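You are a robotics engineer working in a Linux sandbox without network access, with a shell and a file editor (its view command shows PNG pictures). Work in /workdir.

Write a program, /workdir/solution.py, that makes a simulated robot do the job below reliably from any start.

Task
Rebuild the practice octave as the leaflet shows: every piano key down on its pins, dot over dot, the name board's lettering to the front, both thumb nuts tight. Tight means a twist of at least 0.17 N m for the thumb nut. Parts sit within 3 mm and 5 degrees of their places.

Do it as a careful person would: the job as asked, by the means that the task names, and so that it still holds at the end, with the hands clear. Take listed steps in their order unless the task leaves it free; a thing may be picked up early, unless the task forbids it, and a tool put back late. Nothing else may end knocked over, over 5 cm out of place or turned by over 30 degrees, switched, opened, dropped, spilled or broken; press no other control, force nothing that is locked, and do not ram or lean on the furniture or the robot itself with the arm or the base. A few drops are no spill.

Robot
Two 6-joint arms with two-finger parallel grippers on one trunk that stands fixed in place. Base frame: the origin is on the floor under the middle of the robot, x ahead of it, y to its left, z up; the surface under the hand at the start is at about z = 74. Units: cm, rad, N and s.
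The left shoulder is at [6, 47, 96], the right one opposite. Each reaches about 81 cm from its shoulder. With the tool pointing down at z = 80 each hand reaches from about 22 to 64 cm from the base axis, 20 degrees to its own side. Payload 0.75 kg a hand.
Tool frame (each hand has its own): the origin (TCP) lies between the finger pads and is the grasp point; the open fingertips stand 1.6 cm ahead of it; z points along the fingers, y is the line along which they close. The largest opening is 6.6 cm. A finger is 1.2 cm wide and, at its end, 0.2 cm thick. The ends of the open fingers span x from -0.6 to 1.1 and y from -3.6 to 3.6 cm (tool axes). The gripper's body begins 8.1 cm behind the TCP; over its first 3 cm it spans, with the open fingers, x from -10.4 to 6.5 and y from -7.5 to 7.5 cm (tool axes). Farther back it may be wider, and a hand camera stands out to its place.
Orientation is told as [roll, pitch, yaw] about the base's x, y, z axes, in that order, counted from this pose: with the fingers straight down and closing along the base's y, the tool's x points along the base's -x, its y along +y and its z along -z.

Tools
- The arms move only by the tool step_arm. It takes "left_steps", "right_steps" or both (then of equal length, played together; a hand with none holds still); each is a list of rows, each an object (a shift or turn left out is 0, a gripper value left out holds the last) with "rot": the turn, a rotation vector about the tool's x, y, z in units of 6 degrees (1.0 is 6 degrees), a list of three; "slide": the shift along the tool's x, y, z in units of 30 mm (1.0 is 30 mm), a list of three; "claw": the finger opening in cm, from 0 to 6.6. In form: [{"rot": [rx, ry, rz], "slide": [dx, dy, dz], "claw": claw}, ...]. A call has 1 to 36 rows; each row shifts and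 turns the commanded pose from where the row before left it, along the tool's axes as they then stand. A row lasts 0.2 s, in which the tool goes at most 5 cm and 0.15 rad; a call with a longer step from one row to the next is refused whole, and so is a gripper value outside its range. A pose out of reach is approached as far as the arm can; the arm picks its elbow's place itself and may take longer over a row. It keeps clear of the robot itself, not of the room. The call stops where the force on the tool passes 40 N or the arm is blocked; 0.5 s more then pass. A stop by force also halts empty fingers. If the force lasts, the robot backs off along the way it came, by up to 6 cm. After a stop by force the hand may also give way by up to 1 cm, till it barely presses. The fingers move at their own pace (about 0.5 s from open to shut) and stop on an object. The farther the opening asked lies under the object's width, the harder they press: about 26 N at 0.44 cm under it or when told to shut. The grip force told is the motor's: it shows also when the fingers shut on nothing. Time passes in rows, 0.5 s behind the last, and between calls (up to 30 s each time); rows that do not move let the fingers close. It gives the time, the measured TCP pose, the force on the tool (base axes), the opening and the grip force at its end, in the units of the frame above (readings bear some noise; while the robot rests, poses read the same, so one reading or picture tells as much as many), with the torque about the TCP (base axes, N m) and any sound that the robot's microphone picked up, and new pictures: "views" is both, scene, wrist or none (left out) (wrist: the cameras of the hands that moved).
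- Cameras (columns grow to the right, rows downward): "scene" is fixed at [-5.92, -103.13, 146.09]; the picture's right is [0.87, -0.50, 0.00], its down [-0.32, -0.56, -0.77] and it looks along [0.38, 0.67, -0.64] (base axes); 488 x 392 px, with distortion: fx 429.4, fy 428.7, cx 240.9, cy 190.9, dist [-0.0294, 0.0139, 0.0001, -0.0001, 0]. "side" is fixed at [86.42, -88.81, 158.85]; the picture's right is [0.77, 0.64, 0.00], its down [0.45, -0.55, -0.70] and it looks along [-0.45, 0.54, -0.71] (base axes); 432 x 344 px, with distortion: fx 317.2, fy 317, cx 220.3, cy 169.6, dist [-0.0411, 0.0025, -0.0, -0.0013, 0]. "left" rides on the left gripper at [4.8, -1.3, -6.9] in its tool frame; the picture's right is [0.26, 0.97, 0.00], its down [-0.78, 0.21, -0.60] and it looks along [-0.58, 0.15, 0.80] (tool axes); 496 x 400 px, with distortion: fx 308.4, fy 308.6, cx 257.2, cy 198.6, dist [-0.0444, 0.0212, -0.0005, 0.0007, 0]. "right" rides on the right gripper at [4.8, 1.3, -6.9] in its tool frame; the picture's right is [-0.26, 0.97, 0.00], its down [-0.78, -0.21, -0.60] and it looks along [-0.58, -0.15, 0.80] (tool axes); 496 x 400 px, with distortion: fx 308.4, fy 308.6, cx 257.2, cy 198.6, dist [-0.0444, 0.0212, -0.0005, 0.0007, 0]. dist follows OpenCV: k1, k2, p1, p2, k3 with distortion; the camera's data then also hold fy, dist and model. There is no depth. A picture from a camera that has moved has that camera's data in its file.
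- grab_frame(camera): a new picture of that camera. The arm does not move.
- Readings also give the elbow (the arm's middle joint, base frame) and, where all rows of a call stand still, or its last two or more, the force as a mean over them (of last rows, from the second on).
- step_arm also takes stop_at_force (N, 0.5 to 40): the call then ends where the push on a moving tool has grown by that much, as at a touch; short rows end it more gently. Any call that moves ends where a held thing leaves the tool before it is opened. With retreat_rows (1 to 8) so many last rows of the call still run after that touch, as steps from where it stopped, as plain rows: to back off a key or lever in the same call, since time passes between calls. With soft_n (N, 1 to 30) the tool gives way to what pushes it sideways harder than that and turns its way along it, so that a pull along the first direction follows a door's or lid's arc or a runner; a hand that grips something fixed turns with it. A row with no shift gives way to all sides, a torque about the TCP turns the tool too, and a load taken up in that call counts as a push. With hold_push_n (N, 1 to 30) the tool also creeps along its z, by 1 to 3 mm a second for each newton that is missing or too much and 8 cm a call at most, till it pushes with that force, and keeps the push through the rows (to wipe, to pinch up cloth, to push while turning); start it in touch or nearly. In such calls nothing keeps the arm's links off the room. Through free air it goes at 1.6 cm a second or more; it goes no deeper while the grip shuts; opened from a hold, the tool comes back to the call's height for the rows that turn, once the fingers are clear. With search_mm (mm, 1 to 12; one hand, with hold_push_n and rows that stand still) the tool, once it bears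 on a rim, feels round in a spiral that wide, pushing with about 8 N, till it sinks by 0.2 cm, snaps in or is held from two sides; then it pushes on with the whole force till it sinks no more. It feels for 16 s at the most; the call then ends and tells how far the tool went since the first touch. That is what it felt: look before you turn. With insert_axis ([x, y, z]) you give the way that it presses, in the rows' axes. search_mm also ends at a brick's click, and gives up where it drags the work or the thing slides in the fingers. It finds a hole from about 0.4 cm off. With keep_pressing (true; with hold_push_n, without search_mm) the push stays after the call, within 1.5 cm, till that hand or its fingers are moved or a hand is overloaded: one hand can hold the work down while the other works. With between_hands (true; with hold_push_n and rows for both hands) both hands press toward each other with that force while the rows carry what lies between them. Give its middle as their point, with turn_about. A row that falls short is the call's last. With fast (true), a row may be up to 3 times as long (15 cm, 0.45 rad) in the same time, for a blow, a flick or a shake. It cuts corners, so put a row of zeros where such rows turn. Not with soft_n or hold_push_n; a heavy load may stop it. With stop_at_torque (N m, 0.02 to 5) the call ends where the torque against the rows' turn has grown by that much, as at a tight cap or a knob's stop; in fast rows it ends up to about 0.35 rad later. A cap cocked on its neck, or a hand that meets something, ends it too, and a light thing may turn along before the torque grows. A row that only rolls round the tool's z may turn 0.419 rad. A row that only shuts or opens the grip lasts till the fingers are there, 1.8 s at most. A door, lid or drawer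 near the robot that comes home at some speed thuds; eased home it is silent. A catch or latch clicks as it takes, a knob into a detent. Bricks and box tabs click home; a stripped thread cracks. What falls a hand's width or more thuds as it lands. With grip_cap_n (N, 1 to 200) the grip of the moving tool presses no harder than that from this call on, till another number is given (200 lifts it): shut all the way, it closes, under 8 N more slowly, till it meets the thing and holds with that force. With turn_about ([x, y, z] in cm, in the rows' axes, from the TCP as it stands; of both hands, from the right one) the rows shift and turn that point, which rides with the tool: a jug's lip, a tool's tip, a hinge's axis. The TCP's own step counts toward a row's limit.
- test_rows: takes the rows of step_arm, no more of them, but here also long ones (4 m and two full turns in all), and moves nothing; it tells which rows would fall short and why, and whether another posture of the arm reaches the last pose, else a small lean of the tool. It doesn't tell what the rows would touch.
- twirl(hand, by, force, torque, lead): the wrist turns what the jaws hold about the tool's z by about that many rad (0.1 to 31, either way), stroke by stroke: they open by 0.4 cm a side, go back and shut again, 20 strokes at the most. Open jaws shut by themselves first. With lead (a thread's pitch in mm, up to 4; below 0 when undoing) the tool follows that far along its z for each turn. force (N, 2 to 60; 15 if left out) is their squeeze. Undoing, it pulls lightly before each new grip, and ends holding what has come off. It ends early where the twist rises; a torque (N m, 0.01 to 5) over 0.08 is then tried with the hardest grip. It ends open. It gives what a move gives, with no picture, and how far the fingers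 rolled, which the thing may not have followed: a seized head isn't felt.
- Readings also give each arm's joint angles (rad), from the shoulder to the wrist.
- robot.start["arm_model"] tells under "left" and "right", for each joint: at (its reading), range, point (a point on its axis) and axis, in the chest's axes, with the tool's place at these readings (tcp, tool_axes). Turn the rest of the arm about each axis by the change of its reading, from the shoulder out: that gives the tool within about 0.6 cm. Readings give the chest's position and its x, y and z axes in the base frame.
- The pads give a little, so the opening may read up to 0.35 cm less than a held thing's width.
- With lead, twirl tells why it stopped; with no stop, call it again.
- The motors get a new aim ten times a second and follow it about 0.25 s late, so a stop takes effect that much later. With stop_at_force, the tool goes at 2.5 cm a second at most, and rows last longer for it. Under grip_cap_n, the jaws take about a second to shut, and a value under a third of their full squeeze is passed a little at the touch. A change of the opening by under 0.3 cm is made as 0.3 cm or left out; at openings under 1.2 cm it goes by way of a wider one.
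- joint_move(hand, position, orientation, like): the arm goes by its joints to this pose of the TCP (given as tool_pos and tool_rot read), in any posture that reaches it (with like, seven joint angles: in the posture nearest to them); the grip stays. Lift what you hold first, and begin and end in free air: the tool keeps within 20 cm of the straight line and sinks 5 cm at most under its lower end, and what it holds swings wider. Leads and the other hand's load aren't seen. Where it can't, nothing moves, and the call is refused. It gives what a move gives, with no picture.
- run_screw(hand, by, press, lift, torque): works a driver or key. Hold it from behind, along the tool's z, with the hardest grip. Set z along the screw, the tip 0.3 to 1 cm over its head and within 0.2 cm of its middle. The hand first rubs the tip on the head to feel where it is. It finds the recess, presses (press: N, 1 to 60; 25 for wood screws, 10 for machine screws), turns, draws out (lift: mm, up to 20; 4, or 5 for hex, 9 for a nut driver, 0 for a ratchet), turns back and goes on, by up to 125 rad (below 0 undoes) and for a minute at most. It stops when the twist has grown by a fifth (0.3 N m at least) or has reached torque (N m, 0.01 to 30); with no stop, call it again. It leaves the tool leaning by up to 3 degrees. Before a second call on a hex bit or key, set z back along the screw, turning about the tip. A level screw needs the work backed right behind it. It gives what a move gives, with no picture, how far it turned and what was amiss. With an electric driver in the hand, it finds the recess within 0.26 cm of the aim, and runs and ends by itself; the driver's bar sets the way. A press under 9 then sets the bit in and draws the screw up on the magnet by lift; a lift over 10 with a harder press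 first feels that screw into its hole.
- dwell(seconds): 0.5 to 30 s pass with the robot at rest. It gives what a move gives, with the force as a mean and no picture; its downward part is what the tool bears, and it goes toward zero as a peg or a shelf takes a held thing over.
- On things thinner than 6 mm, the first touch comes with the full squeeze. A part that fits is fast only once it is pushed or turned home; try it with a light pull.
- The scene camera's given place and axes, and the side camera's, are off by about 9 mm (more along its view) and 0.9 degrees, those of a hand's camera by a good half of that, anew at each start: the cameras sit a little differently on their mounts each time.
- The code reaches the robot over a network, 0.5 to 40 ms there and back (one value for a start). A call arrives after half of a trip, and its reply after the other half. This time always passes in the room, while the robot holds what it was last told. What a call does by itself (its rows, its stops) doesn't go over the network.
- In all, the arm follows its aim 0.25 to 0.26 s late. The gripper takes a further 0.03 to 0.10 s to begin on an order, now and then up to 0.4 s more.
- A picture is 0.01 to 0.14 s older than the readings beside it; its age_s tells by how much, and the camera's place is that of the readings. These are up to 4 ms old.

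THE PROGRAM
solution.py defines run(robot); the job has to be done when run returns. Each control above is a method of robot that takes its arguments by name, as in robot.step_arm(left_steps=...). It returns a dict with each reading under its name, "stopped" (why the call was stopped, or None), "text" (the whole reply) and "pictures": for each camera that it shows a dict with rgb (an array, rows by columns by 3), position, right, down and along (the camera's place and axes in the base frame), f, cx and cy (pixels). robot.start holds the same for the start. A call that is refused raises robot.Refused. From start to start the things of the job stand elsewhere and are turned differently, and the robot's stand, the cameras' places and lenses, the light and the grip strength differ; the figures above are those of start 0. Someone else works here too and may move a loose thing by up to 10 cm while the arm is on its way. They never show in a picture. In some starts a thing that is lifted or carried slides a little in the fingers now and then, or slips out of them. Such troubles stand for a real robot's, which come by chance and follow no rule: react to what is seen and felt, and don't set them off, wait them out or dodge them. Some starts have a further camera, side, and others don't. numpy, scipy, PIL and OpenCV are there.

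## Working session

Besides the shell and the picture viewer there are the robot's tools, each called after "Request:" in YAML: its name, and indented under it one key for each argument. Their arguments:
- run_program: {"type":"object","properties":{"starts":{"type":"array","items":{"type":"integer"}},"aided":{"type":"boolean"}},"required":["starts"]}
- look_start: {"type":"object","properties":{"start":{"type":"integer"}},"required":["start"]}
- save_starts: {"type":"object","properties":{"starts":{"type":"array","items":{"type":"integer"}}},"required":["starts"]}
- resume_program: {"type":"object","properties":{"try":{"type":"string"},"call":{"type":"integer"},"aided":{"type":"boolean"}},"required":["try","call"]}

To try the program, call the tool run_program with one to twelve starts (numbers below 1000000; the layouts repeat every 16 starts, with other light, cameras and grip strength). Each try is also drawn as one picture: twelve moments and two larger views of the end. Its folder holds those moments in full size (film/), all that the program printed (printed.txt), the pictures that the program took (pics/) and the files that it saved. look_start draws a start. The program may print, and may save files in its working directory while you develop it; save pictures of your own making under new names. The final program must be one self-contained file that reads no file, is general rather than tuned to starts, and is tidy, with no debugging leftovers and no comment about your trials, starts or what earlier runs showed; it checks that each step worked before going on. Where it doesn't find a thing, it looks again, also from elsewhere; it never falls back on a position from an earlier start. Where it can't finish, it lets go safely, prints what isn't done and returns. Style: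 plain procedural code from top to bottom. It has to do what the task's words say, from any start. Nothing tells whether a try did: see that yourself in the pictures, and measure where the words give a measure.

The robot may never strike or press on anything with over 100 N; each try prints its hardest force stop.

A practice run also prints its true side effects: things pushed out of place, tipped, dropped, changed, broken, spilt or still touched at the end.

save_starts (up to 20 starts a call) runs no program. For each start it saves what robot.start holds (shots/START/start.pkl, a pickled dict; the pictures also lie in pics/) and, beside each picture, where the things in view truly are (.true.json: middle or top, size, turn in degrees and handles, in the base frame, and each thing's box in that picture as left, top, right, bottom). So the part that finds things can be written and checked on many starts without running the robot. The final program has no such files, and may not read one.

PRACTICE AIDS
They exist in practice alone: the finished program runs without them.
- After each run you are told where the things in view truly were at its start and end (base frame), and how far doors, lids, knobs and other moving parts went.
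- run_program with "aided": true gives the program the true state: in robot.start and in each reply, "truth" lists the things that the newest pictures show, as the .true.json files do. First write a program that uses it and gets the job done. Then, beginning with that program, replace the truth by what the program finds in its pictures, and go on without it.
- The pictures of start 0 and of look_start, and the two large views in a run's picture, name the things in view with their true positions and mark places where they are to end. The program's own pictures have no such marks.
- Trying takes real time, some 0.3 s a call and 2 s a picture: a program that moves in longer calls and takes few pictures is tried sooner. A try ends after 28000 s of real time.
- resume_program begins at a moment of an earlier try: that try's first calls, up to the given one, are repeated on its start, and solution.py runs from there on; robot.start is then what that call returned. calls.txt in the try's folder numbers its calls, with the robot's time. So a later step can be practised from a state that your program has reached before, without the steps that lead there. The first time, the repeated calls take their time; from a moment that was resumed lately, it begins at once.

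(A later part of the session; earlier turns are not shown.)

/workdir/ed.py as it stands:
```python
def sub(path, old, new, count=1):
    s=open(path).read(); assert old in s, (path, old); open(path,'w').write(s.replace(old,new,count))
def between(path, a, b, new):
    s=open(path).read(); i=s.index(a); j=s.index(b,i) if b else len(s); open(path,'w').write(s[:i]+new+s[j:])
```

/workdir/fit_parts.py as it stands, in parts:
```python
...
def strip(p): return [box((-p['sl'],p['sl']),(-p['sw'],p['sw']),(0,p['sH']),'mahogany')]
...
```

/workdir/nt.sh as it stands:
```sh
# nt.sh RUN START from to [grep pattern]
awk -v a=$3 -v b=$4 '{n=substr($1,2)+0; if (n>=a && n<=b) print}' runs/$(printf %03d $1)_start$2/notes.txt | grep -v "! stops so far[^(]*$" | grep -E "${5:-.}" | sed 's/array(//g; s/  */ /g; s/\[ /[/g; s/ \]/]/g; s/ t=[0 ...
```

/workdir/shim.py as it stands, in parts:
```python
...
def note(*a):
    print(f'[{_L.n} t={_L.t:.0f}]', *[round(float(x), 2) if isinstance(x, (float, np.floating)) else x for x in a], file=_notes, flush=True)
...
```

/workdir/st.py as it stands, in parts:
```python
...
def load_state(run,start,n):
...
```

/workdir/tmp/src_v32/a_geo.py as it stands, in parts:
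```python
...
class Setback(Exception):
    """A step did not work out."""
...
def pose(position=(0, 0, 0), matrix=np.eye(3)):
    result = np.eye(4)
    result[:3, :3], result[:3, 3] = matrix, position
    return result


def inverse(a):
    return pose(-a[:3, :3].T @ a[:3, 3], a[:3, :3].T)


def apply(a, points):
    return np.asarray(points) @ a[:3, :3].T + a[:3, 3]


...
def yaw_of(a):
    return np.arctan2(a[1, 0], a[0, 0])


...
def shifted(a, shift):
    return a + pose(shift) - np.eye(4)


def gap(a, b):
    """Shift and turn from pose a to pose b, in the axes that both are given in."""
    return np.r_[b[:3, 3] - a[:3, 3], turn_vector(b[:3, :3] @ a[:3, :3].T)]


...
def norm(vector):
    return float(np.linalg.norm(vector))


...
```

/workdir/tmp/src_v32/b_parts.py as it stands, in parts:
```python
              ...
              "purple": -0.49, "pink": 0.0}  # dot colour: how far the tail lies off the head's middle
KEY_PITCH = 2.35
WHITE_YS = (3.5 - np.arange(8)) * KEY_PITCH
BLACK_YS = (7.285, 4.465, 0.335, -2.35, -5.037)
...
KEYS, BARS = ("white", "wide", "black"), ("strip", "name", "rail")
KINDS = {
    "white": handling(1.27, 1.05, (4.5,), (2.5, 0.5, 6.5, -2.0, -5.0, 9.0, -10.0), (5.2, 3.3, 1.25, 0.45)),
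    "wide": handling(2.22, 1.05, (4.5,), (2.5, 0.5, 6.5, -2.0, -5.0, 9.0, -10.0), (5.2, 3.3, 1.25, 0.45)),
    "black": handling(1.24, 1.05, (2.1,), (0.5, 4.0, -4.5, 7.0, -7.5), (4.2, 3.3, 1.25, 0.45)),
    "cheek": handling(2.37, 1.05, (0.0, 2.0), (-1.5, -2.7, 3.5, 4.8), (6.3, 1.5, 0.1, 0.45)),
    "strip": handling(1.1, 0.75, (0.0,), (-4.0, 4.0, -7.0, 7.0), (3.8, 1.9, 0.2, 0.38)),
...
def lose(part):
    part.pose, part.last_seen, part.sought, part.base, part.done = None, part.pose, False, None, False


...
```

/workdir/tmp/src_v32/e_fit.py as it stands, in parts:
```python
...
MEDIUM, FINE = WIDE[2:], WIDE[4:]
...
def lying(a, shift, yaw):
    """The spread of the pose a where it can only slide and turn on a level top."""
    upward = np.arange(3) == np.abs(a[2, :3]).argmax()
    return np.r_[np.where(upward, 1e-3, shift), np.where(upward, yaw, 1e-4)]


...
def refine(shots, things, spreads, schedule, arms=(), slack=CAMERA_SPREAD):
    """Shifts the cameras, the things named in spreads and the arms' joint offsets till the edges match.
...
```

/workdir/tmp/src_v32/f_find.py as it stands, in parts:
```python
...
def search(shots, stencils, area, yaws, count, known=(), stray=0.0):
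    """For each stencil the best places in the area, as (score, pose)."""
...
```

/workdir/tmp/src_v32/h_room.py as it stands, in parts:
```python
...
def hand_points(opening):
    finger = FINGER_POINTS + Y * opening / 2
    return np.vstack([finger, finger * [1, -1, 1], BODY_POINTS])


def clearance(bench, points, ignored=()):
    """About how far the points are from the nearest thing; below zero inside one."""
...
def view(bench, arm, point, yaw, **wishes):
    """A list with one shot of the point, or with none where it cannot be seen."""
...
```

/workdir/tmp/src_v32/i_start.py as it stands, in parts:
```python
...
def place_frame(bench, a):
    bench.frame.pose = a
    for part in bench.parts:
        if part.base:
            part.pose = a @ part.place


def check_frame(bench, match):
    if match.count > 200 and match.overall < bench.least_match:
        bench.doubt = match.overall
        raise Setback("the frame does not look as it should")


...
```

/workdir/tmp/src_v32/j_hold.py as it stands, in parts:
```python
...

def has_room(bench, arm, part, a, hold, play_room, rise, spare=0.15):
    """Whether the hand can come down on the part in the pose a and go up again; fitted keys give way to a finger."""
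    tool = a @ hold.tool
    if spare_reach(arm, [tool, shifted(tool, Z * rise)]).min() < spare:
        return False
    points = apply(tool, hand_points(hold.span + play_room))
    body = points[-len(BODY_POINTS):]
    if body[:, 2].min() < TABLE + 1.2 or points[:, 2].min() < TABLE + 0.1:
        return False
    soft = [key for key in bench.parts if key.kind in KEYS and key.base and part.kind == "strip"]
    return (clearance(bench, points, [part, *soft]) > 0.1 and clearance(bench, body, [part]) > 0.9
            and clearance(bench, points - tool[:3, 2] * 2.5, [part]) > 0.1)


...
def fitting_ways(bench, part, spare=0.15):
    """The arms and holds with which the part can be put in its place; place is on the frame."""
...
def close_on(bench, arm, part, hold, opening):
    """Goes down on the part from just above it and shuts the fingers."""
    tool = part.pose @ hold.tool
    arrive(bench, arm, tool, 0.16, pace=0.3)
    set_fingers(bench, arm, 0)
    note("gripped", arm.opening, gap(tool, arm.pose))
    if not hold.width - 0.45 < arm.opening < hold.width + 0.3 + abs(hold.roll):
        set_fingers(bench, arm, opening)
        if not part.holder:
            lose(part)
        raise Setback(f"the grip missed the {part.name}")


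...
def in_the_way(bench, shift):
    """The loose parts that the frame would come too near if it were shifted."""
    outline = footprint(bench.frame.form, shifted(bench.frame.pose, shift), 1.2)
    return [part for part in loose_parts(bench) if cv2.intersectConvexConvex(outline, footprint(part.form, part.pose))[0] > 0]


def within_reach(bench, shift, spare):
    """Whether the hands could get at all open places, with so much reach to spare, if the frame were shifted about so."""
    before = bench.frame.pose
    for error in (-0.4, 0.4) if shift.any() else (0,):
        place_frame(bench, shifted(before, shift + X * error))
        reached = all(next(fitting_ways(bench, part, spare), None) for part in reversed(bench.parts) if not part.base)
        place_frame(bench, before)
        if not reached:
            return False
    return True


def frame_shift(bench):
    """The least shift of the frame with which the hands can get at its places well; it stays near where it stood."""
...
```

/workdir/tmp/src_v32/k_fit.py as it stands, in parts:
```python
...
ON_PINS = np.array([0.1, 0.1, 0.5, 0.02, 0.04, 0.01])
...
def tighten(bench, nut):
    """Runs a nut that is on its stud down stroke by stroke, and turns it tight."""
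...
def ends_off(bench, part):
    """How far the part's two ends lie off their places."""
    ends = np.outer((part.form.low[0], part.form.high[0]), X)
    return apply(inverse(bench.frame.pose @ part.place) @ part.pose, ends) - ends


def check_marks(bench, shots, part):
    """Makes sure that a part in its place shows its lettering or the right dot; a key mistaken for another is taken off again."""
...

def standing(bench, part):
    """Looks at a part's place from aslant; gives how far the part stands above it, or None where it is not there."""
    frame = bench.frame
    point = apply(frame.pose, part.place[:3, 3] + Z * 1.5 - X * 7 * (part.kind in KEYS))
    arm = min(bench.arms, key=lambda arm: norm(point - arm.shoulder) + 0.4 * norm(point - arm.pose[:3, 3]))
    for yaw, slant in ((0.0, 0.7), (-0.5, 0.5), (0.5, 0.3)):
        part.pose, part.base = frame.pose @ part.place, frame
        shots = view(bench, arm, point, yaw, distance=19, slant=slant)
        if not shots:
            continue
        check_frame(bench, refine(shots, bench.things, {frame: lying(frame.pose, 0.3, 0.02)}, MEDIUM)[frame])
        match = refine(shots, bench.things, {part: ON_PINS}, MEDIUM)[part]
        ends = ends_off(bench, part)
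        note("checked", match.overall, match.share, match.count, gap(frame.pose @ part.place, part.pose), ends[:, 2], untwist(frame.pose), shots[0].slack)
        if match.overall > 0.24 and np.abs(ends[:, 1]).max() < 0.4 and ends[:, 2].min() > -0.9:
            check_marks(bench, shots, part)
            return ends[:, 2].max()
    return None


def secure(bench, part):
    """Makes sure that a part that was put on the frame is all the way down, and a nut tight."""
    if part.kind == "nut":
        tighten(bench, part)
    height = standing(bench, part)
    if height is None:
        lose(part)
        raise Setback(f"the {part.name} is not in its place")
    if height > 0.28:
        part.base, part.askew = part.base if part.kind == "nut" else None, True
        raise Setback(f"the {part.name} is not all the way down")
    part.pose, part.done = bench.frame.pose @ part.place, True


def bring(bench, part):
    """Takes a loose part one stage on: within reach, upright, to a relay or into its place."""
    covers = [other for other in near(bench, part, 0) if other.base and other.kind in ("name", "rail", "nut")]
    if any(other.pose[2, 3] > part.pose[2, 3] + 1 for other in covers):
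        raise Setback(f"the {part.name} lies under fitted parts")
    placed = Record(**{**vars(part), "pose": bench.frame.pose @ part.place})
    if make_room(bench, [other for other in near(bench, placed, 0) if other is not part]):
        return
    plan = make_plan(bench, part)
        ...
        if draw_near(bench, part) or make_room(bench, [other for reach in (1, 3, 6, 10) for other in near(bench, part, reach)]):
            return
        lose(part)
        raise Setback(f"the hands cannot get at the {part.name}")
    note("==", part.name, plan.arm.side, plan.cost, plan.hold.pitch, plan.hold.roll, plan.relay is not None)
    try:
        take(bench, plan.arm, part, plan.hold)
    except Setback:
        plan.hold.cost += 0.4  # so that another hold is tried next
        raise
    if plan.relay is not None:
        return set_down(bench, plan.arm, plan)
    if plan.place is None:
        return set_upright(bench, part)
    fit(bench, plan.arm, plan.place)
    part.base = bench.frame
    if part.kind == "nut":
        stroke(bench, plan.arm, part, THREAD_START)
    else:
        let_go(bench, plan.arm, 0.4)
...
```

```bash
cd /workdir && sed -n 60,191p src/d_arm.py; cat tmp/t6.py
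```

```text
    wound = q[0] - q[5] - q[3] * np.cos(q[4])
    return lean, wound + (np.arctan2(upright[1, 0], upright[0, 0]) - wound + np.pi) % (2 * np.pi) - np.pi


def route(arm, stations, pace=1.0):
    """Poses, one a row, on straight lines through the stations."""
    poses = []
    for a, b in zip(stations, stations[1:]):
        (lean, yaw), (next_lean, next_yaw) = lean_and_yaw(arm, a), lean_and_yaw(arm, b)
        angle = np.hypot(norm(next_lean - lean), next_yaw - yaw)
        count = int(max(norm(b[:3, 3] - a[:3, 3]) / 3.6, angle / 0.115) / pace) + 1
        for share in np.arange(1, count + 1) / count:
            matrix = turn(lean + share * (next_lean - lean)) @ turn(Z * (yaw + share * (next_yaw - yaw))) @ DOWN
            poses.append(pose(a[:3, 3] + share * (b[:3, 3] - a[:3, 3]), matrix))
    return np.array(poses)


def sag(q):
    """How far the arm's own weight draws each joint past its aim."""
    fore = q[:, 1] + q[:, 2]
    hand = np.sin(fore) * np.cos(q[:, 4]) + np.cos(fore) * np.sin(q[:, 4]) * np.cos(q[:, 3])
    levers = np.c_[np.sin(q[:, 1] + ELBOW_LEAN), np.sin(fore), hand]
    return levers @ np.array([[0, 0.0163, 0, 0, 0, 0], [0, 0.0149, 0.0063, 0, 0, 0], [0, 0.0044, 0.0065, 0, 0, 0]])


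def make_arm(reply, side):
    """offsets are the errors of the joints' readings; trim is what the last picture added to them."""
    shoulder = np.add(reply["chest position"], reply["arm_model"][side]["point"][1])
    return Record(side=side, sign=1 if side == "left" else -1, shoulder=shoulder, offsets=np.zeros(6), trim=np.eye(4),
                  aim=None, mount=None, held=None, hold=None, sweeps=0)


def other_arm(bench, arm):
    return bench.arms[bench.arms[0] is arm]


def read_arms(bench, reply):
    """Takes in the readings of a reply; arm.pose is where the tool truly is, as far as is known."""
    bench.reply = reply
    for arm in bench.arms:
        roll, pitch, yaw = reply[arm.side + "_tool_rot"]
        arm.read = hand_pose(reply[arm.side + "_tool_pos"], yaw, pitch, roll)
        arm.joints = joints_for(arm, arm.read)[0]
        arm.pose = arm.trim @ tool_poses(arm, arm.joints[None] + arm.offsets)[0]
        arm.opening = max(reply[arm.side + "_grip_width"], 0.0)
        if arm.aim is None:
            arm.aim = tool_poses(arm, arm.joints - sag(arm.joints[None]))[0]
        if arm.held:
            arm.held.pose = arm.pose @ arm.held.grip


def rows_to(arm, aims):
    """Rows that take the commanded pose through the aims."""
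    rows = []
    for aim in aims:
        whole = untwist(inverse(arm.aim) @ aim)
        for left in range(int(max(norm(whole[:3]) / 4.9, norm(whole[3:]) / 0.147)) + 1, 0, -1):
            step = untwist(inverse(arm.aim) @ aim) / left
            rows.append({"slide": (step[:3] / 3).tolist(), "rot": (step[3:] / np.radians(6)).tolist()})
            arm.aim = arm.aim @ twist(step)
    return rows


def play(bench, arm, rows, **options):
    """Plays rows; tells whether they ran to their end."""
    for first in range(0, len(rows), 36):
        try:
            read_arms(bench, bench.robot.step_arm(**{arm.side + "_steps": rows[first:first + 36]}, **options))
        except bench.robot.Refused as refusal:
            arm.aim = arm.read
            raise Setback(f"the robot refused a move: {refusal}")
        if bench.reply["stopped"]:
            arm.aim = arm.read
        check_grips(bench)
        if bench.reply["stopped"]:
            return False
    return True


def check_grips(bench):
    for arm in bench.arms:
        part = arm.held
        if part and arm.opening < 0.45 * part.width:
            arm.held = part.holder = None
            lose(part)
            raise Setback(f"the {part.name} slipped out of the hand")


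def bearing(bench, arm):
    """How hard the hand bears down on something."""
    return bench.reply[arm.side + "_contact_force"][2]


def move(bench, arm, *stations, claw=None, pace=1.0, free=True, **options):
    """Moves through true tool poses and tells whether nothing stopped it.

    Each joint is led by its sag and its friction, and the latter is taken back at the end. After a move
    through free air, what is left of the error corrects the idea of where the commanded pose lies.
    """
    path = inverse(arm.trim) @ np.array([arm.pose, *route(arm, [arm.pose, *stations], pace)])
    q = joints_for(arm, path) - arm.offsets
    droop = sag(q[1:])
    friction = FRICTION + 0.63 * np.abs(droop) * (np.arange(6) == 1)
    led = q[1:] - droop + friction * np.clip(np.diff(q, axis=0) / 0.001, -1, 1)
    rows = rows_to(arm, tool_poses(arm, np.vstack([led, led[-1], led[-1], q[-1] - droop[-1]])))
    if claw is not None:
        rows[0]["claw"] = claw
    ended = play(bench, arm, rows, **options)
    if ended and free and bearing(bench, arm) < TOUCH:
        error = gap(tool_poses(arm, q[-1:])[0], arm.read)
        size = np.abs(error / np.repeat([0.2, 0.006], 3)).max()
        arm.aim = nudged(arm.aim, error * (1 - 0.7 / max(size, 1)))
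    return ended


def arrive(bench, arm, target, within=0.08, **options):
    """Moves to a pose in free air, and again till it is met; tells how far off it stays."""
    touches = 0
    for _ in range(4):
        ended = move(bench, arm, target, **options)
        touches += max(bearing(bench, arm) // TOUCH, 0)
        if not ended or touches > 1:
            raise Setback("the hand met something")
        error = gap(target, arm.pose)
        miss = max(norm(error[:2]), abs(error[2]) / 2.2, 12 * norm(error[3:]))
        if miss < within:
            break
    return miss


def set_fingers(bench, arm, opening):
    play(bench, arm, [{"claw": float(np.clip(opening, 0, 6.6))}])
import re,glob,collections,numpy as np
D=collections.defaultdict(list)
for f in sorted(glob.glob('runs/02[89]_*/notes.txt')+glob.glob('runs/03*/notes.txt')):
    part=None
    for l in open(f):
        l=re.sub(r'array\(|np.float64\(','',l)
        m=re.search(r'\] == (.*?) (left|right) ',l)
        if m: part=m.group(1)
        m=re.match(r'\[(\d+).*?\] checked (\S+) (\S+) (\S+) \[(.*?)\] \[(.*?)\]',l)
        if m:
            k=part if 'key' not in part or 'black' in part else 'white'
            D[k].append((f[5:-10],int(m.group(1)),float(m.group(2)),*map(float,m.group(6).split())))
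for k,v in D.items():
    a=np.array([x[2:] for x in v]); hi=a[:,1:].max(1); lo=a[:,1:].min(1)
    print(k,len(v),'match',np.percentile(a[:,0],[1,10,50]).round(2),'hi',np.percentile(hi,[50,90,97,99]).round(2),'lo',np.percentile(lo,[1,3,10,50]).round(2))
    print('    ',[x for x in v if max(x[3:])>.2 or min(x[3:])<-.25 or x[2]<.25][:16])
```

```bash
cd /workdir && grep -n "askew" src/*.py; sed -n '/^def adopt/,/^def [a-z_]*(.*):$/p' src/g_survey.py | head -60; sed -n '/^def dot_name/,/^def /p;/^def lettered_side/,/^def /p' src/g_survey.py; cat mk.sh; cat build.sh; cat main.py
```

```text
src/b_parts.py:118:                  last_seen=None, sought=False, unmoved=False, askew=False, holder=None, base=None, done=False, **KINDS.get(kind, {}))
src/g_survey.py:345:    part.pose, part.askew = max(tried, key=lambda item: item[0], default=(0, a))[1], not tried
src/i_start.py:58:    return np.repeat([shift, angle], 3) * [1, 0.3, 0.3, 1, 0.5, 0.5] if part.askew else lying(part.pose, shift, angle)
src/j_hold.py:211:    part.base, part.done, part.askew, part.unmoved, part.match = None, False, False, False, 0.0
src/k_fit.py:275:        part.base, part.askew = part.base if part.kind == "nut" else None, True
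def adopt(bench, shots, part, a):
    """Takes in that the part was found in the pose a; if that is its place, it counts as put on the frame."""
    lay(bench, shots, part, a)
    if part.kind in BARS:
        orient(bench, shots, part)
    if part.pose is None or part.pose[2, 2] < 0.95:
        return
    corners = apply(inverse(bench.frame.pose @ part.place) @ part.pose, part.form.corners)
    if (corners > part.form.low - 0.45).all() and (corners < part.form.high + 0.45 + Z * 0.5 * (part.kind == "nut")).all():
        part.base = bench.frame
def dot_name(shots, things, key):
    """Which white key this is, by the colour of its dot; None where the dot does not show."""
    ring = [(-11.17 + 0.55 * np.cos(angle), 0.55 * np.sin(angle), 1.8) for angle in np.arange(18) * np.pi / 9]
    beside = [(-11.17 + ahead * x, aside * y, 1.8) for x, y in ((0.75, 0.8), (1.0, 0.55), (1.1, 0.1))
              for ahead in (1, -1) for aside in (1, -1)]
    size, found = sample_tints(shots, things, key, ring + beside, Z)
    if size < 0.01:
        return None
    dot = found[:18] - np.nanmedian(found[18:], axis=0)
    dot = np.nanmedian(dot[np.argsort(-np.abs(dot).sum(1))[:12]], axis=0)
    known = (LOG_PAINTS[[PAINT[colour] for colour in WHITE_KEYS]] - LOG_PAINTS[PAINT["white"]]) @ TINT_AXES.T
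    misses = np.hypot(np.angle((dot[1:] @ (1, 1j)) / (known[:, 1:] @ (1, 1j))), 0.7 * (dot[0] - 0.9 * known[:, 0]))
    return list(WHITE_KEYS)[misses.argmin()] + " key" if misses.min() < 0.4 and norm(dot[1:]) > 0.13 else None


def lettered_side(shots, things, board):
def lettered_side(shots, things, board):
    """On which side of its y axis the name board has its gold lettering: 1, -1, or None where neither side shows."""
    sides = []
    for side in (1, -1):
        points = [(x, side * 0.51, z) for x in np.linspace(-4.5, 4.5, 70) for z in np.linspace(1.2, 2.7, 10)]
        size, found = sample_tints(shots, things, board, points, Y * side)
        if size > 0.006:
            low, high = np.nanpercentile(found[:, 2], (20, 92))
            sides.append((size, side if high - low > 0.1 else -side))
    return max(sides)[1] if sides else None


def underside(shots, things, bar):
# mk.sh "LAYOUT SEED events" ... : mock runs, two at a time
cd /workdir; for j in "$@"; do echo "$j"; done | xargs -P2 -I{} -d'\n' bash -c 'read l s e <<< "{}"; OMP_NUM_THREADS=1 timeout 1500 python mock.py $l $s "${e:-dict()}" $FILE > tmp/m$s.txt 2>&1'
for j in "$@"; do read l s e <<< "$j"; echo "== $l $s: $(grep -v '^[0-9]*$' tmp/m$s.txt | uniq | tail -n ${N:-8} | cut -c1-${W:-130})"; done
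#!/bin/bash
# build.sh [main file] [resume state]: dev build with logging shim
cd /workdir; (cat src/*.py $1; echo "RESUME = '${2:+/workdir/$2}'"; cat shim.py) > solution.py; python -m py_compile solution.py
```

```bash
cd /workdir && cat > tmp/e61.py <<'EOF'
from ed import *
between('src/k_fit.py','def standing(bench, part):','def bring(bench, part):','''def standing(bench, part):
    """Looks at a part's place from aslant, and at either end too unless the part is plainly down.

    Gives how far its two ends stand above their places, or None where it is not there.
    """
    frame, reach, telling, offset = bench.frame, 0.6 * part.form.high[0], [], None
    for along, yaw, slant in ((-7 * (part.kind in KEYS), 0.0, 0.7), (-reach, 0.5, 0.5), (reach, -0.5, 0.4)):
        part.pose, part.base = frame.pose @ part.place, frame
        point = apply(part.pose, (along, 0, 1.5))
        arm = min(bench.arms, key=lambda arm: norm(point - arm.shoulder) + 0.4 * norm(point - arm.pose[:3, 3]))
        shots = view(bench, arm, point, yaw, distance=19, slant=slant)
        if not shots:
            continue
        check_frame(bench, refine(shots, bench.things, {frame: lying(frame.pose, 0.3, 0.02)}, MEDIUM)[frame])
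        match = refine(telling + shots, bench.things, {part: ON_PINS}, MEDIUM)[part]
        ends = ends_off(bench, part)
        note("checked", match.overall, match.share, match.count, gap(frame.pose @ part.place, part.pose), ends[:, 2], len(telling), arm.side, shots[0].slack)
        if match.overall > 0.24 and np.abs(ends[:, 1]).max() < 0.4 and ends[:, 2].min() > -0.9:
            telling, offset = telling + shots, inverse(frame.pose) @ part.pose
            if ends[:, 2].max() < plainly_down(part):
                break
    if not telling:
        return None
    part.pose = frame.pose @ offset
    check_marks(bench, telling, part)
    return ends_off(bench, part)[:, 2]


def secure(bench, part):
    """Makes sure that a part that was put on the frame is all the way down, and a nut tight.

    A part that has been seen to a second time is judged by its middle.
    """
    if part.kind == "nut":
        tighten(bench, part)
    heights = standing(bench, part)
    if heights is None:
        lose(part)
        raise Setback(f"the {part.name} is not in its place")
    if (heights.mean() if part.faulted else heights.max()) > 0.28:
        part.base, part.askew, part.faulted = part.base if part.kind == "nut" else None, True, True
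        raise Setback(f"the {part.name} is not all the way down")
    part.pose, part.done = bench.frame.pose @ part.place, True


''')
sub('src/k_fit.py','''        plan.hold.cost += 0.4  # so that another hold is tried next
''','''        plan.hold.cost += 0.4  # so that another hold is tried next
        if part.askew and part.pose is not None:
            lose(part)
''')
sub('src/b_parts.py','''last_seen=None, sought=False, unmoved=False, askew=False, holder=None, base=None, done=False, **KINDS.get(kind, {}))''',
 '''last_seen=None, sought=False, unmoved=False, askew=False, faulted=False, holder=None, base=None, done=False,
                  **KINDS.get(kind, {}))''')
sub('src/j_hold.py','''def has_room(bench, arm, part, a, hold, play_room, rise, spare=0.15):
    """Whether the hand can come down on the part in the pose a and go up again; fitted keys give way to a finger."""
''','''def soft_keys(bench, part):
    """The fitted keys, which give way to a finger on the strip."""
    return [key for key in bench.parts if key.kind in KEYS and key.base and part.kind == "strip"]


def has_room(bench, arm, part, a, hold, play_room, rise, spare=0.15):
    """Whether the hand can come down on the part in the pose a and go up again."""
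''')
sub('src/j_hold.py','''    soft = [key for key in bench.parts if key.kind in KEYS and key.base and part.kind == "strip"]
    return (clearance(bench, points, [part, *soft]) > 0.1 and''','''    return (clearance(bench, points, [part, *soft_keys(bench, part)]) > 0.1 and''')
sub('src/j_hold.py','''    """Goes down on the part from just above it and shuts the fingers."""
    tool = part.pose @ hold.tool
''','''    """Goes down on the part from just above it, no deeper than keys under a finger give way, and shuts the fingers."""
    tool, firm = part.pose @ hold.tool, [thing for thing in bench.things if thing not in soft_keys(bench, part)]
    fingers = apply(tool, hand_points(opening)) + Z * KEY_DIP
    tool = shifted(tool, Z * next((up for up in (0, 0.15, 0.3) if clearance(bench, fingers + Z * up, firm) > 0), 0.45))
''')
sub('src/b_parts.py','KEY_PITCH = 2.35\n','KEY_PITCH, KEY_DIP = 2.35, 1.2\n')
EOF
python - < tmp/e61.py
cat > main.py <<'EOF'


def plainly_down(part):
    return -9 if part.kind in ("strip", "name", "rail") or part.place[1, 3] == 0.335 else 0.22
EOF
./build.sh main.py; cat shim.py | head -80; grep -n "solution\|exec" mock.py | head
```

```text
import pickle as _pickle, traceback as _tb, time as _time, os as _os, sys as _sys
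_sys.path.insert(0, '/workdir')
from rec import Record
np.set_printoptions(precision=3, suppress=True, linewidth=200)
_notes = open('notes.txt', 'w'); _L = None
def note(*a):
    print(f'[{_L.n} t={_L.t:.0f}]', *[round(float(x), 2) if isinstance(x, (float, np.floating)) else x for x in a], file=_notes, flush=True)
class _Log:
    def __init__(s, robot):
        s.r = robot; s.start = robot.start; s.Refused = robot.Refused; s.log = []; s.tag = ''; s.bench = None; s.n = 0; s.t = 0; s.looks = []; s.out = open('log.pk', 'wb')
        _pickle.dump(robot.start, s.out)
    def __getattr__(s, name):
        f = getattr(s.r, name)
        def g(**k):
            t = _time.time(); r = f(**k); s.t = r.get('time_s', s.t); s.n += 1
            _pickle.dump(dict(n=s.n, name=name, args=k, r={**r, 'pictures': {}}, tag=s.tag, real=(t, _time.time())), s.out); s.out.flush()
            extra = [l for l in r['text'].split('\n') if not l.startswith(('left_', 'right_', 'chest', 'time_s', 'left joints', 'right joints', 'truth', 'stops so far'))]
            if extra: note('   !', *extra)
            return r
        return g
def _thing(t): return dict(pose=t.pose, grip=getattr(t, 'grip', None), held=t.holder.side if t.holder else None, fitted=t.base is not None, place=t.place)
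def _keep(bench, shot, before, spreads):
    d = dict(vars(shot)); d['arm'] = {k: v for k, v in vars(shot.arm).items() if k != 'held'}; d.pop('fingers')
    p = dict(d['picture']); p['rgb'] = cv2.imencode('.jpg', p['rgb'], [cv2.IMWRITE_JPEG_QUALITY, 97, cv2.IMWRITE_JPEG_SAMPLING_FACTOR, cv2.IMWRITE_JPEG_SAMPLING_FACTOR_444])[1]; d['picture'] = p
    with open('looks.pk', 'ab') as f:
        _pickle.dump(dict(n=shot.n, shot=d, before=before, spreads={bench.things.index(t): v for t, v in spreads.items() if t in bench.things},
                          things=[_thing(t) for t in bench.things], truth=bench.reply.get('truth')), f)
_refine, _snap, _pending = refine, snap, []
def _flush(bench):
    for shot, before in _pending: _keep(bench, shot, before, {})
    _pending.clear()
def snap(bench, arm):
    shot = _snap(bench, arm); shot.n = _L.n
    _pending.append((shot, [(t.pose, getattr(t, 'grip', None)) for t in bench.things]))
    return shot
_play = play
def play(bench, *a, **k):
    _flush(bench); _L.bench = bench
    return _play(bench, *a, **k)
def checkpoint(bench):
    state = dict(n=_L.n, things=[dict(fitted=t.base is not None, **{k: v for k, v in vars(t).items() if k not in ('form', 'holder', 'base', 'holds', 'solids') and k not in KINDS['nut']}) for t in bench.things],
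                 arms=[{k: v for k, v in vars(a).items() if k not in ('held',)} for a in bench.arms], held=[bench.things.index(a.held) if a.held else None for a in bench.arms],
                 backdrop=bench.backdrop.astype(np.float16), worktop=getattr(bench, 'worktop', None), home=getattr(bench, 'home', None), upset=bench.upset)
    _pickle.dump(state, open(f'state_{_L.n}.pkl', 'wb')); note('checkpoint', __import__('resource').getrusage(0).ru_maxrss // 1024, 'MB')
if RESUME:
    def set_up(robot):
        state = _pickle.load(open(RESUME, 'rb')); _L.n = state['n']
        bench = Record(robot=robot, arms=[Record(**a, held=None) for a in state['arms']], parts=make_parts(), frame=make_part("frame", "fixed", frame_solids()),
                       platform=make_platform(), backdrop=state['backdrop'].astype(float), worktop=state.get('worktop', np.ones(state['backdrop'].shape, np.uint8)), doubt=None, least_match=0.15, upset=state.get('upset', False))
        bench.things = [bench.frame, bench.platform, *bench.parts]
        for t, d in zip(bench.things, state['things']):
            d.pop('place'); t.base = bench.frame if d.pop('fitted') else None
            vars(t).update(d); t.done = d.get('done', t.base is not None)
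        bench.home = state.get('home', bench.frame.pose)
        for a, n in zip(bench.arms, state['held']):
            if n is not None: a.held = bench.things[n]; a.held.holder = a
        read_arms(bench, robot.start)
        return bench
    survey = complete_survey = lambda bench: True
    _near = bring_frame_near
    bring_frame_near = lambda bench: any(p.base for p in bench.parts) or _near(bench)
_run = run
def run(robot):
    global _L
    _L = _Log(robot)
    try: _run(_L)
    except Exception: _tb.print_exc(); note(_tb.format_exc())
    if _pending: _flush(_L.bench)
    note('cpu', _time.process_time())
153:    G = runpy.run_path(sys.argv[4] if len(sys.argv) > 4 else '/workdir/solution.py'); G = G['run'].__globals__
```

```bash
cd /workdir && bash mk.sh "12 2003 dict(fitted=10)" "8 2004 dict(fitted=13,drop={2:3})"; ./nt.sh 900 2003 0 9999 "checked|SETBACK" | cut -c1-150 | tail -24
```

```text
== 12 2003: Setback: the hands cannot get at the frame.
Setback: the hands cannot get at the place of the front strip.
Not done: front strip, name board, rail, thumb nut, thumb nut.
mock: placed 15 nuts [None, None] calls 202 real 51
== 8 2004:    <mock 70> DROP cheek block [31.892 -3.989 85.027]
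   <mock 70> cheek block fell [-1.864  9.963 -9.842  1.569  0.104  0.103] up [-0.  1. -0.]
Setback: the cheek block slipped out of the hand.
   <mock 221> hit frame 3.88 -0.21
   <mock 223> hit frame 3.48 -0.23
   <mock 224> hit frame 2.52 -0.23
The octave is rebuilt and both thumb nuts are tight.
mock: placed 20 nuts [np.float64(0.0), np.float64(0.0)] calls 443 real 86
[59] SETBACK the hands cannot get at the frame
[60] SETBACK the hands cannot get at the frame
[60] SETBACK the hands cannot get at the frame
[97] checked 0.7 0.68 91.0 [-0.043 0.111 0.041 0.029 0.002 -0.001] [0.056 0.025] 0 right [-0.014 -0.013 0.001 -0. 0.001 -0.]
[99] checked 0.71 0.68 217.0 [0.03 0.021 -0.028 0.006 -0.002 -0.001] [-0.048 -0.007] 1 right [0.004 0.005 0.006 -0. -0. -0.001]
[101] checked 0.74 0.73 303.0 [0.005 0.027 -0.011 0.006 -0.001 0.] [-0.019 -0.002] 2 right [0.033 -0.006 0.003 0. -0.001 -0.]
[120] checked 0.72 0.7 80.0 [-0.016 0.03 0.008 -0.004 0.001 0.005] [0.017 -0.001] 0 right [-0.001 0.013 0.013 0. -0. -0.]
[139] checked 0.73 0.71 81.0 [-0.016 0.025 0.014 -0.003 0. 0.004] [0.014 0.013] 0 right [-0. 0.01 0.023 -0. -0. -0.]
[177] checked 0.8 0.83 137.0 [-0.001 -0.023 0. -0.004 -0. -0.001] [-0.002 0.002] 0 left [-0.027 0.003 0.035 -0.001 0.001 0.]
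[200] checked 0.8 0.82 137.0 [-0. 0.01 0.003 0.002 -0. 0.001] [0.001 0.005] 0 right [0.001 0.011 0.025 -0. -0.001 -0.]
[200] SETBACK the hands cannot get at the place of the front strip
[201] SETBACK the hands cannot get at the place of the front strip
[201] SETBACK the hands cannot get at the place of the front strip
[201] SETBACK the hands cannot get at the place of the front strip
[201] SETBACK the hands cannot get at the place of the front strip
[201] SETBACK the hands cannot get at the place of the front strip
[201] SETBACK the hands cannot get at the place of the front strip
[201] SETBACK the hands cannot get at the place of the front strip
[201] SETBACK the hands cannot get at the place of the front strip
[201] SETBACK the hands cannot get at the place of the front strip
[201] SETBACK the hands cannot get at the place of the front strip
[201] SETBACK the hands cannot get at the place of the front strip
```

```bash
cd /workdir && cat > tmp/t7.py <<'EOF'
import sys; sys.path.insert(0,'/workdir')
from st import *
import glob,re
def margin(bench,part,d):
    before=bench.frame.pose
    for s in np.arange(0,2.01,0.1):
        place_frame(bench,shifted(before,d*s))
        ok=next(fitting_ways(bench,part),None)
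        if not ok: break
    place_frame(bench,before); return round(s,1)
for d in sorted(glob.glob('runs/03[012]_*')):
    run,start=int(d[5:8]),int(d.split('start')[1])
    t=open(d+'/notes.txt').read()
    ns=sorted(int(re.search(r'state_(\d+)',f).group(1)) for f in glob.glob(d+'/state_*.pkl'))
    first=int(re.search(r'\[(\d+)[^\]]*\] == red key',t).group(1)); n0=max(n for n in ns if n<=first)
    m=re.search(r'\[(\d+)[^\]]*\] == front strip',t); n1=max(n for n in ns if n<=int(m.group(1)))
    b0=load_state(run,start,n0); b=load_state(run,start,n1)
    print(start,start%16,'shifted' if 'dragged' in t else '       ',b0.frame.pose[:2,3].round(2),'drift',(b.frame.pose-b0.frame.pose)[:2,3].round(2),round(yaw_of(b.frame.pose),3),'strip',margin(b,b.parts[15],-X),'name',margin(b,b.parts[16],X),'rail',margin(b,b.parts[17],X),'nuts',[margin(b,b.parts[k],X) for k in (18,19)],flush=True)
EOF
python tmp/t7.py
```

```text
120 8 shifted [ 25.25 -16.85] drift [-0.02  0.01] -0.011 strip 2.0 name 2.0 rail 2.0 nuts [np.float64(2.0), np.float64(2.0)]
121 9 shifted [ 24.15 -15.81] drift [0.13 0.1 ] -0.011 strip 1.8 name 2.0 rail 2.0 nuts [np.float64(2.0), np.float64(2.0)]
122 10 shifted [ 25.33 -16.73] drift [0.03 0.01] -0.011 strip 2.0 name 2.0 rail 2.0 nuts [np.float64(2.0), np.float64(2.0)]
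123 11         [ 26.11 -19.94] drift [0.18 0.04] 0.002 strip 2.0 name 2.0 rail 2.0 nuts [np.float64(2.0), np.float64(2.0)]
124 12 shifted [23.06 -4.9 ] drift [0.18 0.03] 0.007 strip 0.7 name 2.0 rail 2.0 nuts [np.float64(2.0), np.float64(2.0)]
125 13 shifted [27.77 -3.34] drift [ 0.1  -0.03] -0.014 strip 2.0 name 2.0 rail 2.0 nuts [np.float64(1.3), np.float64(2.0)]
126 14 shifted [ 23.06 -15.04] drift [0.17 0.03] -0.004 strip 0.7 name 2.0 rail 2.0 nuts [np.float64(2.0), np.float64(2.0)]
127 15 shifted [ 23.49 -16.31] drift [-0.03  0.05] 0.001 strip 1.0 name 2.0 rail 2.0 nuts [np.float64(2.0), np.float64(2.0)]
128 0 shifted [ 22.98 -25.13] drift [-0.1  -0.05] 0.005 strip 0.4 name 2.0 rail 2.0 nuts [np.float64(2.0), np.float64(2.0)]
130 2 shifted [ 24.36 -16.21] drift [-0.03 -0.03] -0.011 strip 1.8 name 2.0 rail 2.0 nuts [np.float64(2.0), np.float64(2.0)]
131 3 shifted [ 24.86 -16.85] drift [ 0.09 -0.03] -0.012 strip 2.0 name 2.0 rail 2.0 nuts [np.float64(2.0), np.float64(2.0)]
132 4 shifted [24.57 -4.36] drift [0.22 0.05] -0.012 strip 2.0 name 2.0 rail 2.0 nuts [np.float64(2.0), np.float64(2.0)]
133 5 shifted [ 24.09 -15.85] drift [ 0.1  -0.05] -0.01 strip 1.7 name 2.0 rail 2.0 nuts [np.float64(2.0), np.float64(2.0)]
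134 6 shifted [ 24.35 -16.23] drift [ 0.21 -0.01] -0.027 strip 2.0 name 2.0 rail 2.0 nuts [np.float64(2.0), np.float64(2.0)]
135 7 shifted [ 23.41 -15.92] drift [0.25 0.03] -0.003 strip 1.2 name 2.0 rail 2.0 nuts [np.float64(2.0), np.float64(2.0)]
136 8 shifted [ 25.22 -16.77] drift [0.14 0.04] -0.01 strip 2.0 name 2.0 rail 2.0 nuts [np.float64(2.0), np.float64(2.0)]
137 9 shifted [ 24.22 -15.88] drift [0.02 0.09] -0.007 strip 1.7 name 2.0 rail 2.0 nuts [np.float64(2.0), np.float64(2.0)]
138 10 shifted [ 25.1  -16.88] drift [-0.06  0.05] -0.007 strip 2.0 name 2.0 rail 2.0 nuts [np.float64(2.0), np.float64(2.0)]
139 11         [ 26.11 -19.97] drift [0.08 0.01] 0.0 strip 2.0 name 2.0 rail 2.0 nuts [np.float64(2.0), np.float64(2.0)]
140 12 shifted [23.28 -4.75] drift [-0.06 -0.02] 0.008 strip 0.7 name 2.0 rail 2.0 nuts [np.float64(2.0), np.float64(2.0)]
141 13 shifted [27.91 -3.67] drift [ 0.07 -0.07] -0.019 strip 2.0 name 2.0 rail 2.0 nuts [np.float64(0.7), np.float64(2.0)]
142 14 shifted [ 23.07 -15.07] drift [-0.09  0.09] -0.005 strip 0.5 name 2.0 rail 2.0 nuts [np.float64(2.0), np.float64(2.0)]
143 15 shifted [ 22.86 -15.78] drift [0.08 0.01] -0.003 strip 0.4 name 2.0 rail 2.0 nuts [np.float64(2.0), np.float64(2.0)]
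144 0 shifted [ 23.28 -25.  ] drift [ 0.   -0.03] 0.001 strip 0.8 name 2.0 rail 2.0 nuts [np.float64(2.0), np.float64(2.0)]
146 2 shifted [ 24.23 -16.17] drift [0.24 0.2 ] -0.01 strip 2.0 name 2.0 rail 2.0 nuts [np.float64(2.0), np.float64(2.0)]
147 3 shifted [ 22.92 -15.11] drift [0.16 0.01] -0.008 strip 0.6 name 2.0 rail 2.0 nuts [np.float64(2.0), np.float64(2.0)]
148 4 shifted [24.49 -4.18] drift [0.19 0.02] -0.01 strip 2.0 name 2.0 rail 2.0 nuts [np.float64(2.0), np.float64(2.0)]
149 5 shifted [ 23.94 -15.9 ] drift [0.16 0.04] -0.013 strip 1.6 name 2.0 rail 2.0 nuts [np.float64(2.0), np.float64(2.0)]
150 6 shifted [ 24.58 -16.27] drift [-0.02  0.06] -0.03 strip 2.0 name 2.0 rail 2.0 nuts [np.float64(2.0), np.float64(2.0)]
151 7 shifted [ 24.91 -16.69] drift [0.16 0.04] -0.001 strip 2.0 name 2.0 rail 2.0 nuts [np.float64(2.0), np.float64(2.0)]
152 8 shifted [ 25.19 -16.93] drift [ 0.01 -0.04] -0.014 strip 2.0 name 2.0 rail 2.0 nuts [np.float64(2.0), np.float64(2.0)]
153 9 shifted [ 24.13 -15.88] drift [0.18 0.11] -0.008 strip 1.8 name 2.0 rail 2.0 nuts [np.float64(2.0), np.float64(2.0)]
```

```bash
cd /workdir && cat > tmp/t8.py <<'EOF'
import sys; sys.path.insert(0,'/workdir')
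from st import *
import glob,re,time
seen=set()
for d in sorted(glob.glob('runs/03[012]_*')):
    run,start=int(d[5:8]),int(d.split('start')[1])
    if start%16 in seen: continue
    seen.add(start%16)
    t=open(d+'/notes.txt').read()
    ns=sorted(int(re.search(r'state_(\d+)',f).group(1)) for f in glob.glob(d+'/state_*.pkl'))
    m=re.search(r'\[(\d+)[^\]]*\] (frame shift|== red key)',t); 
    for n in ns:
        b=load_state(run,start,n)
        if b.home is not None and all(p.pose is not None for p in b.parts): break
    t0=time.time(); s=frame_shift(b); way=[p.name for p in in_the_way(b,s)]
    x=b.frame.pose[:2,3].round(2); again=[]
    for e in (-.3,.3):
        p=b.frame.pose; place_frame(b,shifted(p,s+X*e*s.any())); again.append(bool(frame_shift(b).any())); place_frame(b,p)
    print(start%16,n,x,s.round(2),way,again,round(time.time()-t0),flush=True)
EOF
python tmp/t8.py > tmp/o1.txt; cat > tmp/e62.py <<'EOF'
from ed import *
sub('src/j_hold.py','''    """Whether the hands could get at all open places, with so much reach to spare, if the frame were shifted about so."""
    before = bench.frame.pose
    for error in (-0.4, 0.4) if shift.any() else (0,):
''','''    """Whether the hands could get at all open places, with so much reach to spare, if the frame were shifted about so.

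    Room is left for the frame to creep toward the shelf, since it cannot be shifted once the keys are on.
    """
    before = bench.frame.pose
    for error in (-0.5 * spare, 0.4 * shift.any()):
''')
EOF
python - < tmp/e62.py; python tmp/t8.py > tmp/o2.txt; paste -d'\n' tmp/o1.txt tmp/o2.txt
```

```text
8 44 [ 26.77 -15.13] [-1.5 -2.   0. ] [] [False, False] 13
8 44 [ 26.77 -15.13] [-1.5 -2.   0. ] [] [False, False] 13
9 44 [ 26.57 -14.94] [-2.5 -1.   0. ] [] [False, False] 12
9 44 [ 26.57 -14.94] [-2.5 -1.   0. ] [] [False, False] 13
10 44 [ 26.76 -15.11] [-1.5 -2.   0. ] [] [False, False] 13
10 44 [ 26.76 -15.11] [-1.5 -2.   0. ] [] [False, False] 14
11 44 [ 26.11 -19.94] [0. 0. 0.] [] [False, False] 13
11 44 [ 26.11 -19.94] [0. 0. 0.] [] [False, False] 13
12 44 [21.91 -4.9 ] [1.5 0.  0. ] ['front strip'] [False, False] 15
12 44 [21.91 -4.9 ] [2. 0. 0.] ['front strip'] [False, False] 15
13 44 [30.71 -5.26] [-3.  2.  0.] ['green key'] [False, False] 16
13 44 [30.71 -5.26] [-3.  2.  0.] ['green key'] [False, False] 15
14 44 [ 26.49 -15.04] [-3.5  0.   0. ] [] [False, False] 14
14 44 [ 26.49 -15.04] [-1.5 -2.   0. ] ['black key'] [False, False] 14
15 44 [ 21.3  -14.99] [ 2. -1.  0.] [] [False, False] 14
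15 44 [ 21.3  -14.99] [ 2.5 -1.   0. ] [] [False, False] 14
0 55 [ 21.79 -25.08] [ 1.41 -0.03  0.  ] [] [False, False] 14
0 55 [ 21.79 -25.08] [ 1.91 -0.03  0.  ] [] [False, False] 13
2 44 [ 26.26 -15.3 ] [-2. -1.  0.] [] [False, False] 14
2 44 [ 26.26 -15.3 ] [-2. -1.  0.] [] [False, False] 13
3 44 [ 26.48 -15.11] [-1.5 -2.   0. ] [] [False, False] 14
3 44 [ 26.48 -15.11] [-1.5 -2.   0. ] [] [False, False] 14
4 44 [26.58 -5.41] [-2.  1.  0.] [] [False, False] 14
4 44 [26.58 -5.41] [-2.  1.  0.] [] [False, False] 14
5 44 [ 26.57 -14.82] [-2.5 -1.   0. ] [] [False, False] 13
5 44 [ 26.57 -14.82] [-2.5 -1.   0. ] [] [False, False] 13
6 44 [ 26.41 -15.36] [-2. -1.  0.] [] [False, False] 13
6 44 [ 26.41 -15.36] [-2. -1.  0.] [] [False, False] 14
7 44 [ 26.53 -14.85] [-3. -1.  0.] [] [False, False] 13
7 44 [ 26.53 -14.85] [-1.5 -2.   0. ] ['black key'] [False, False] 14
```

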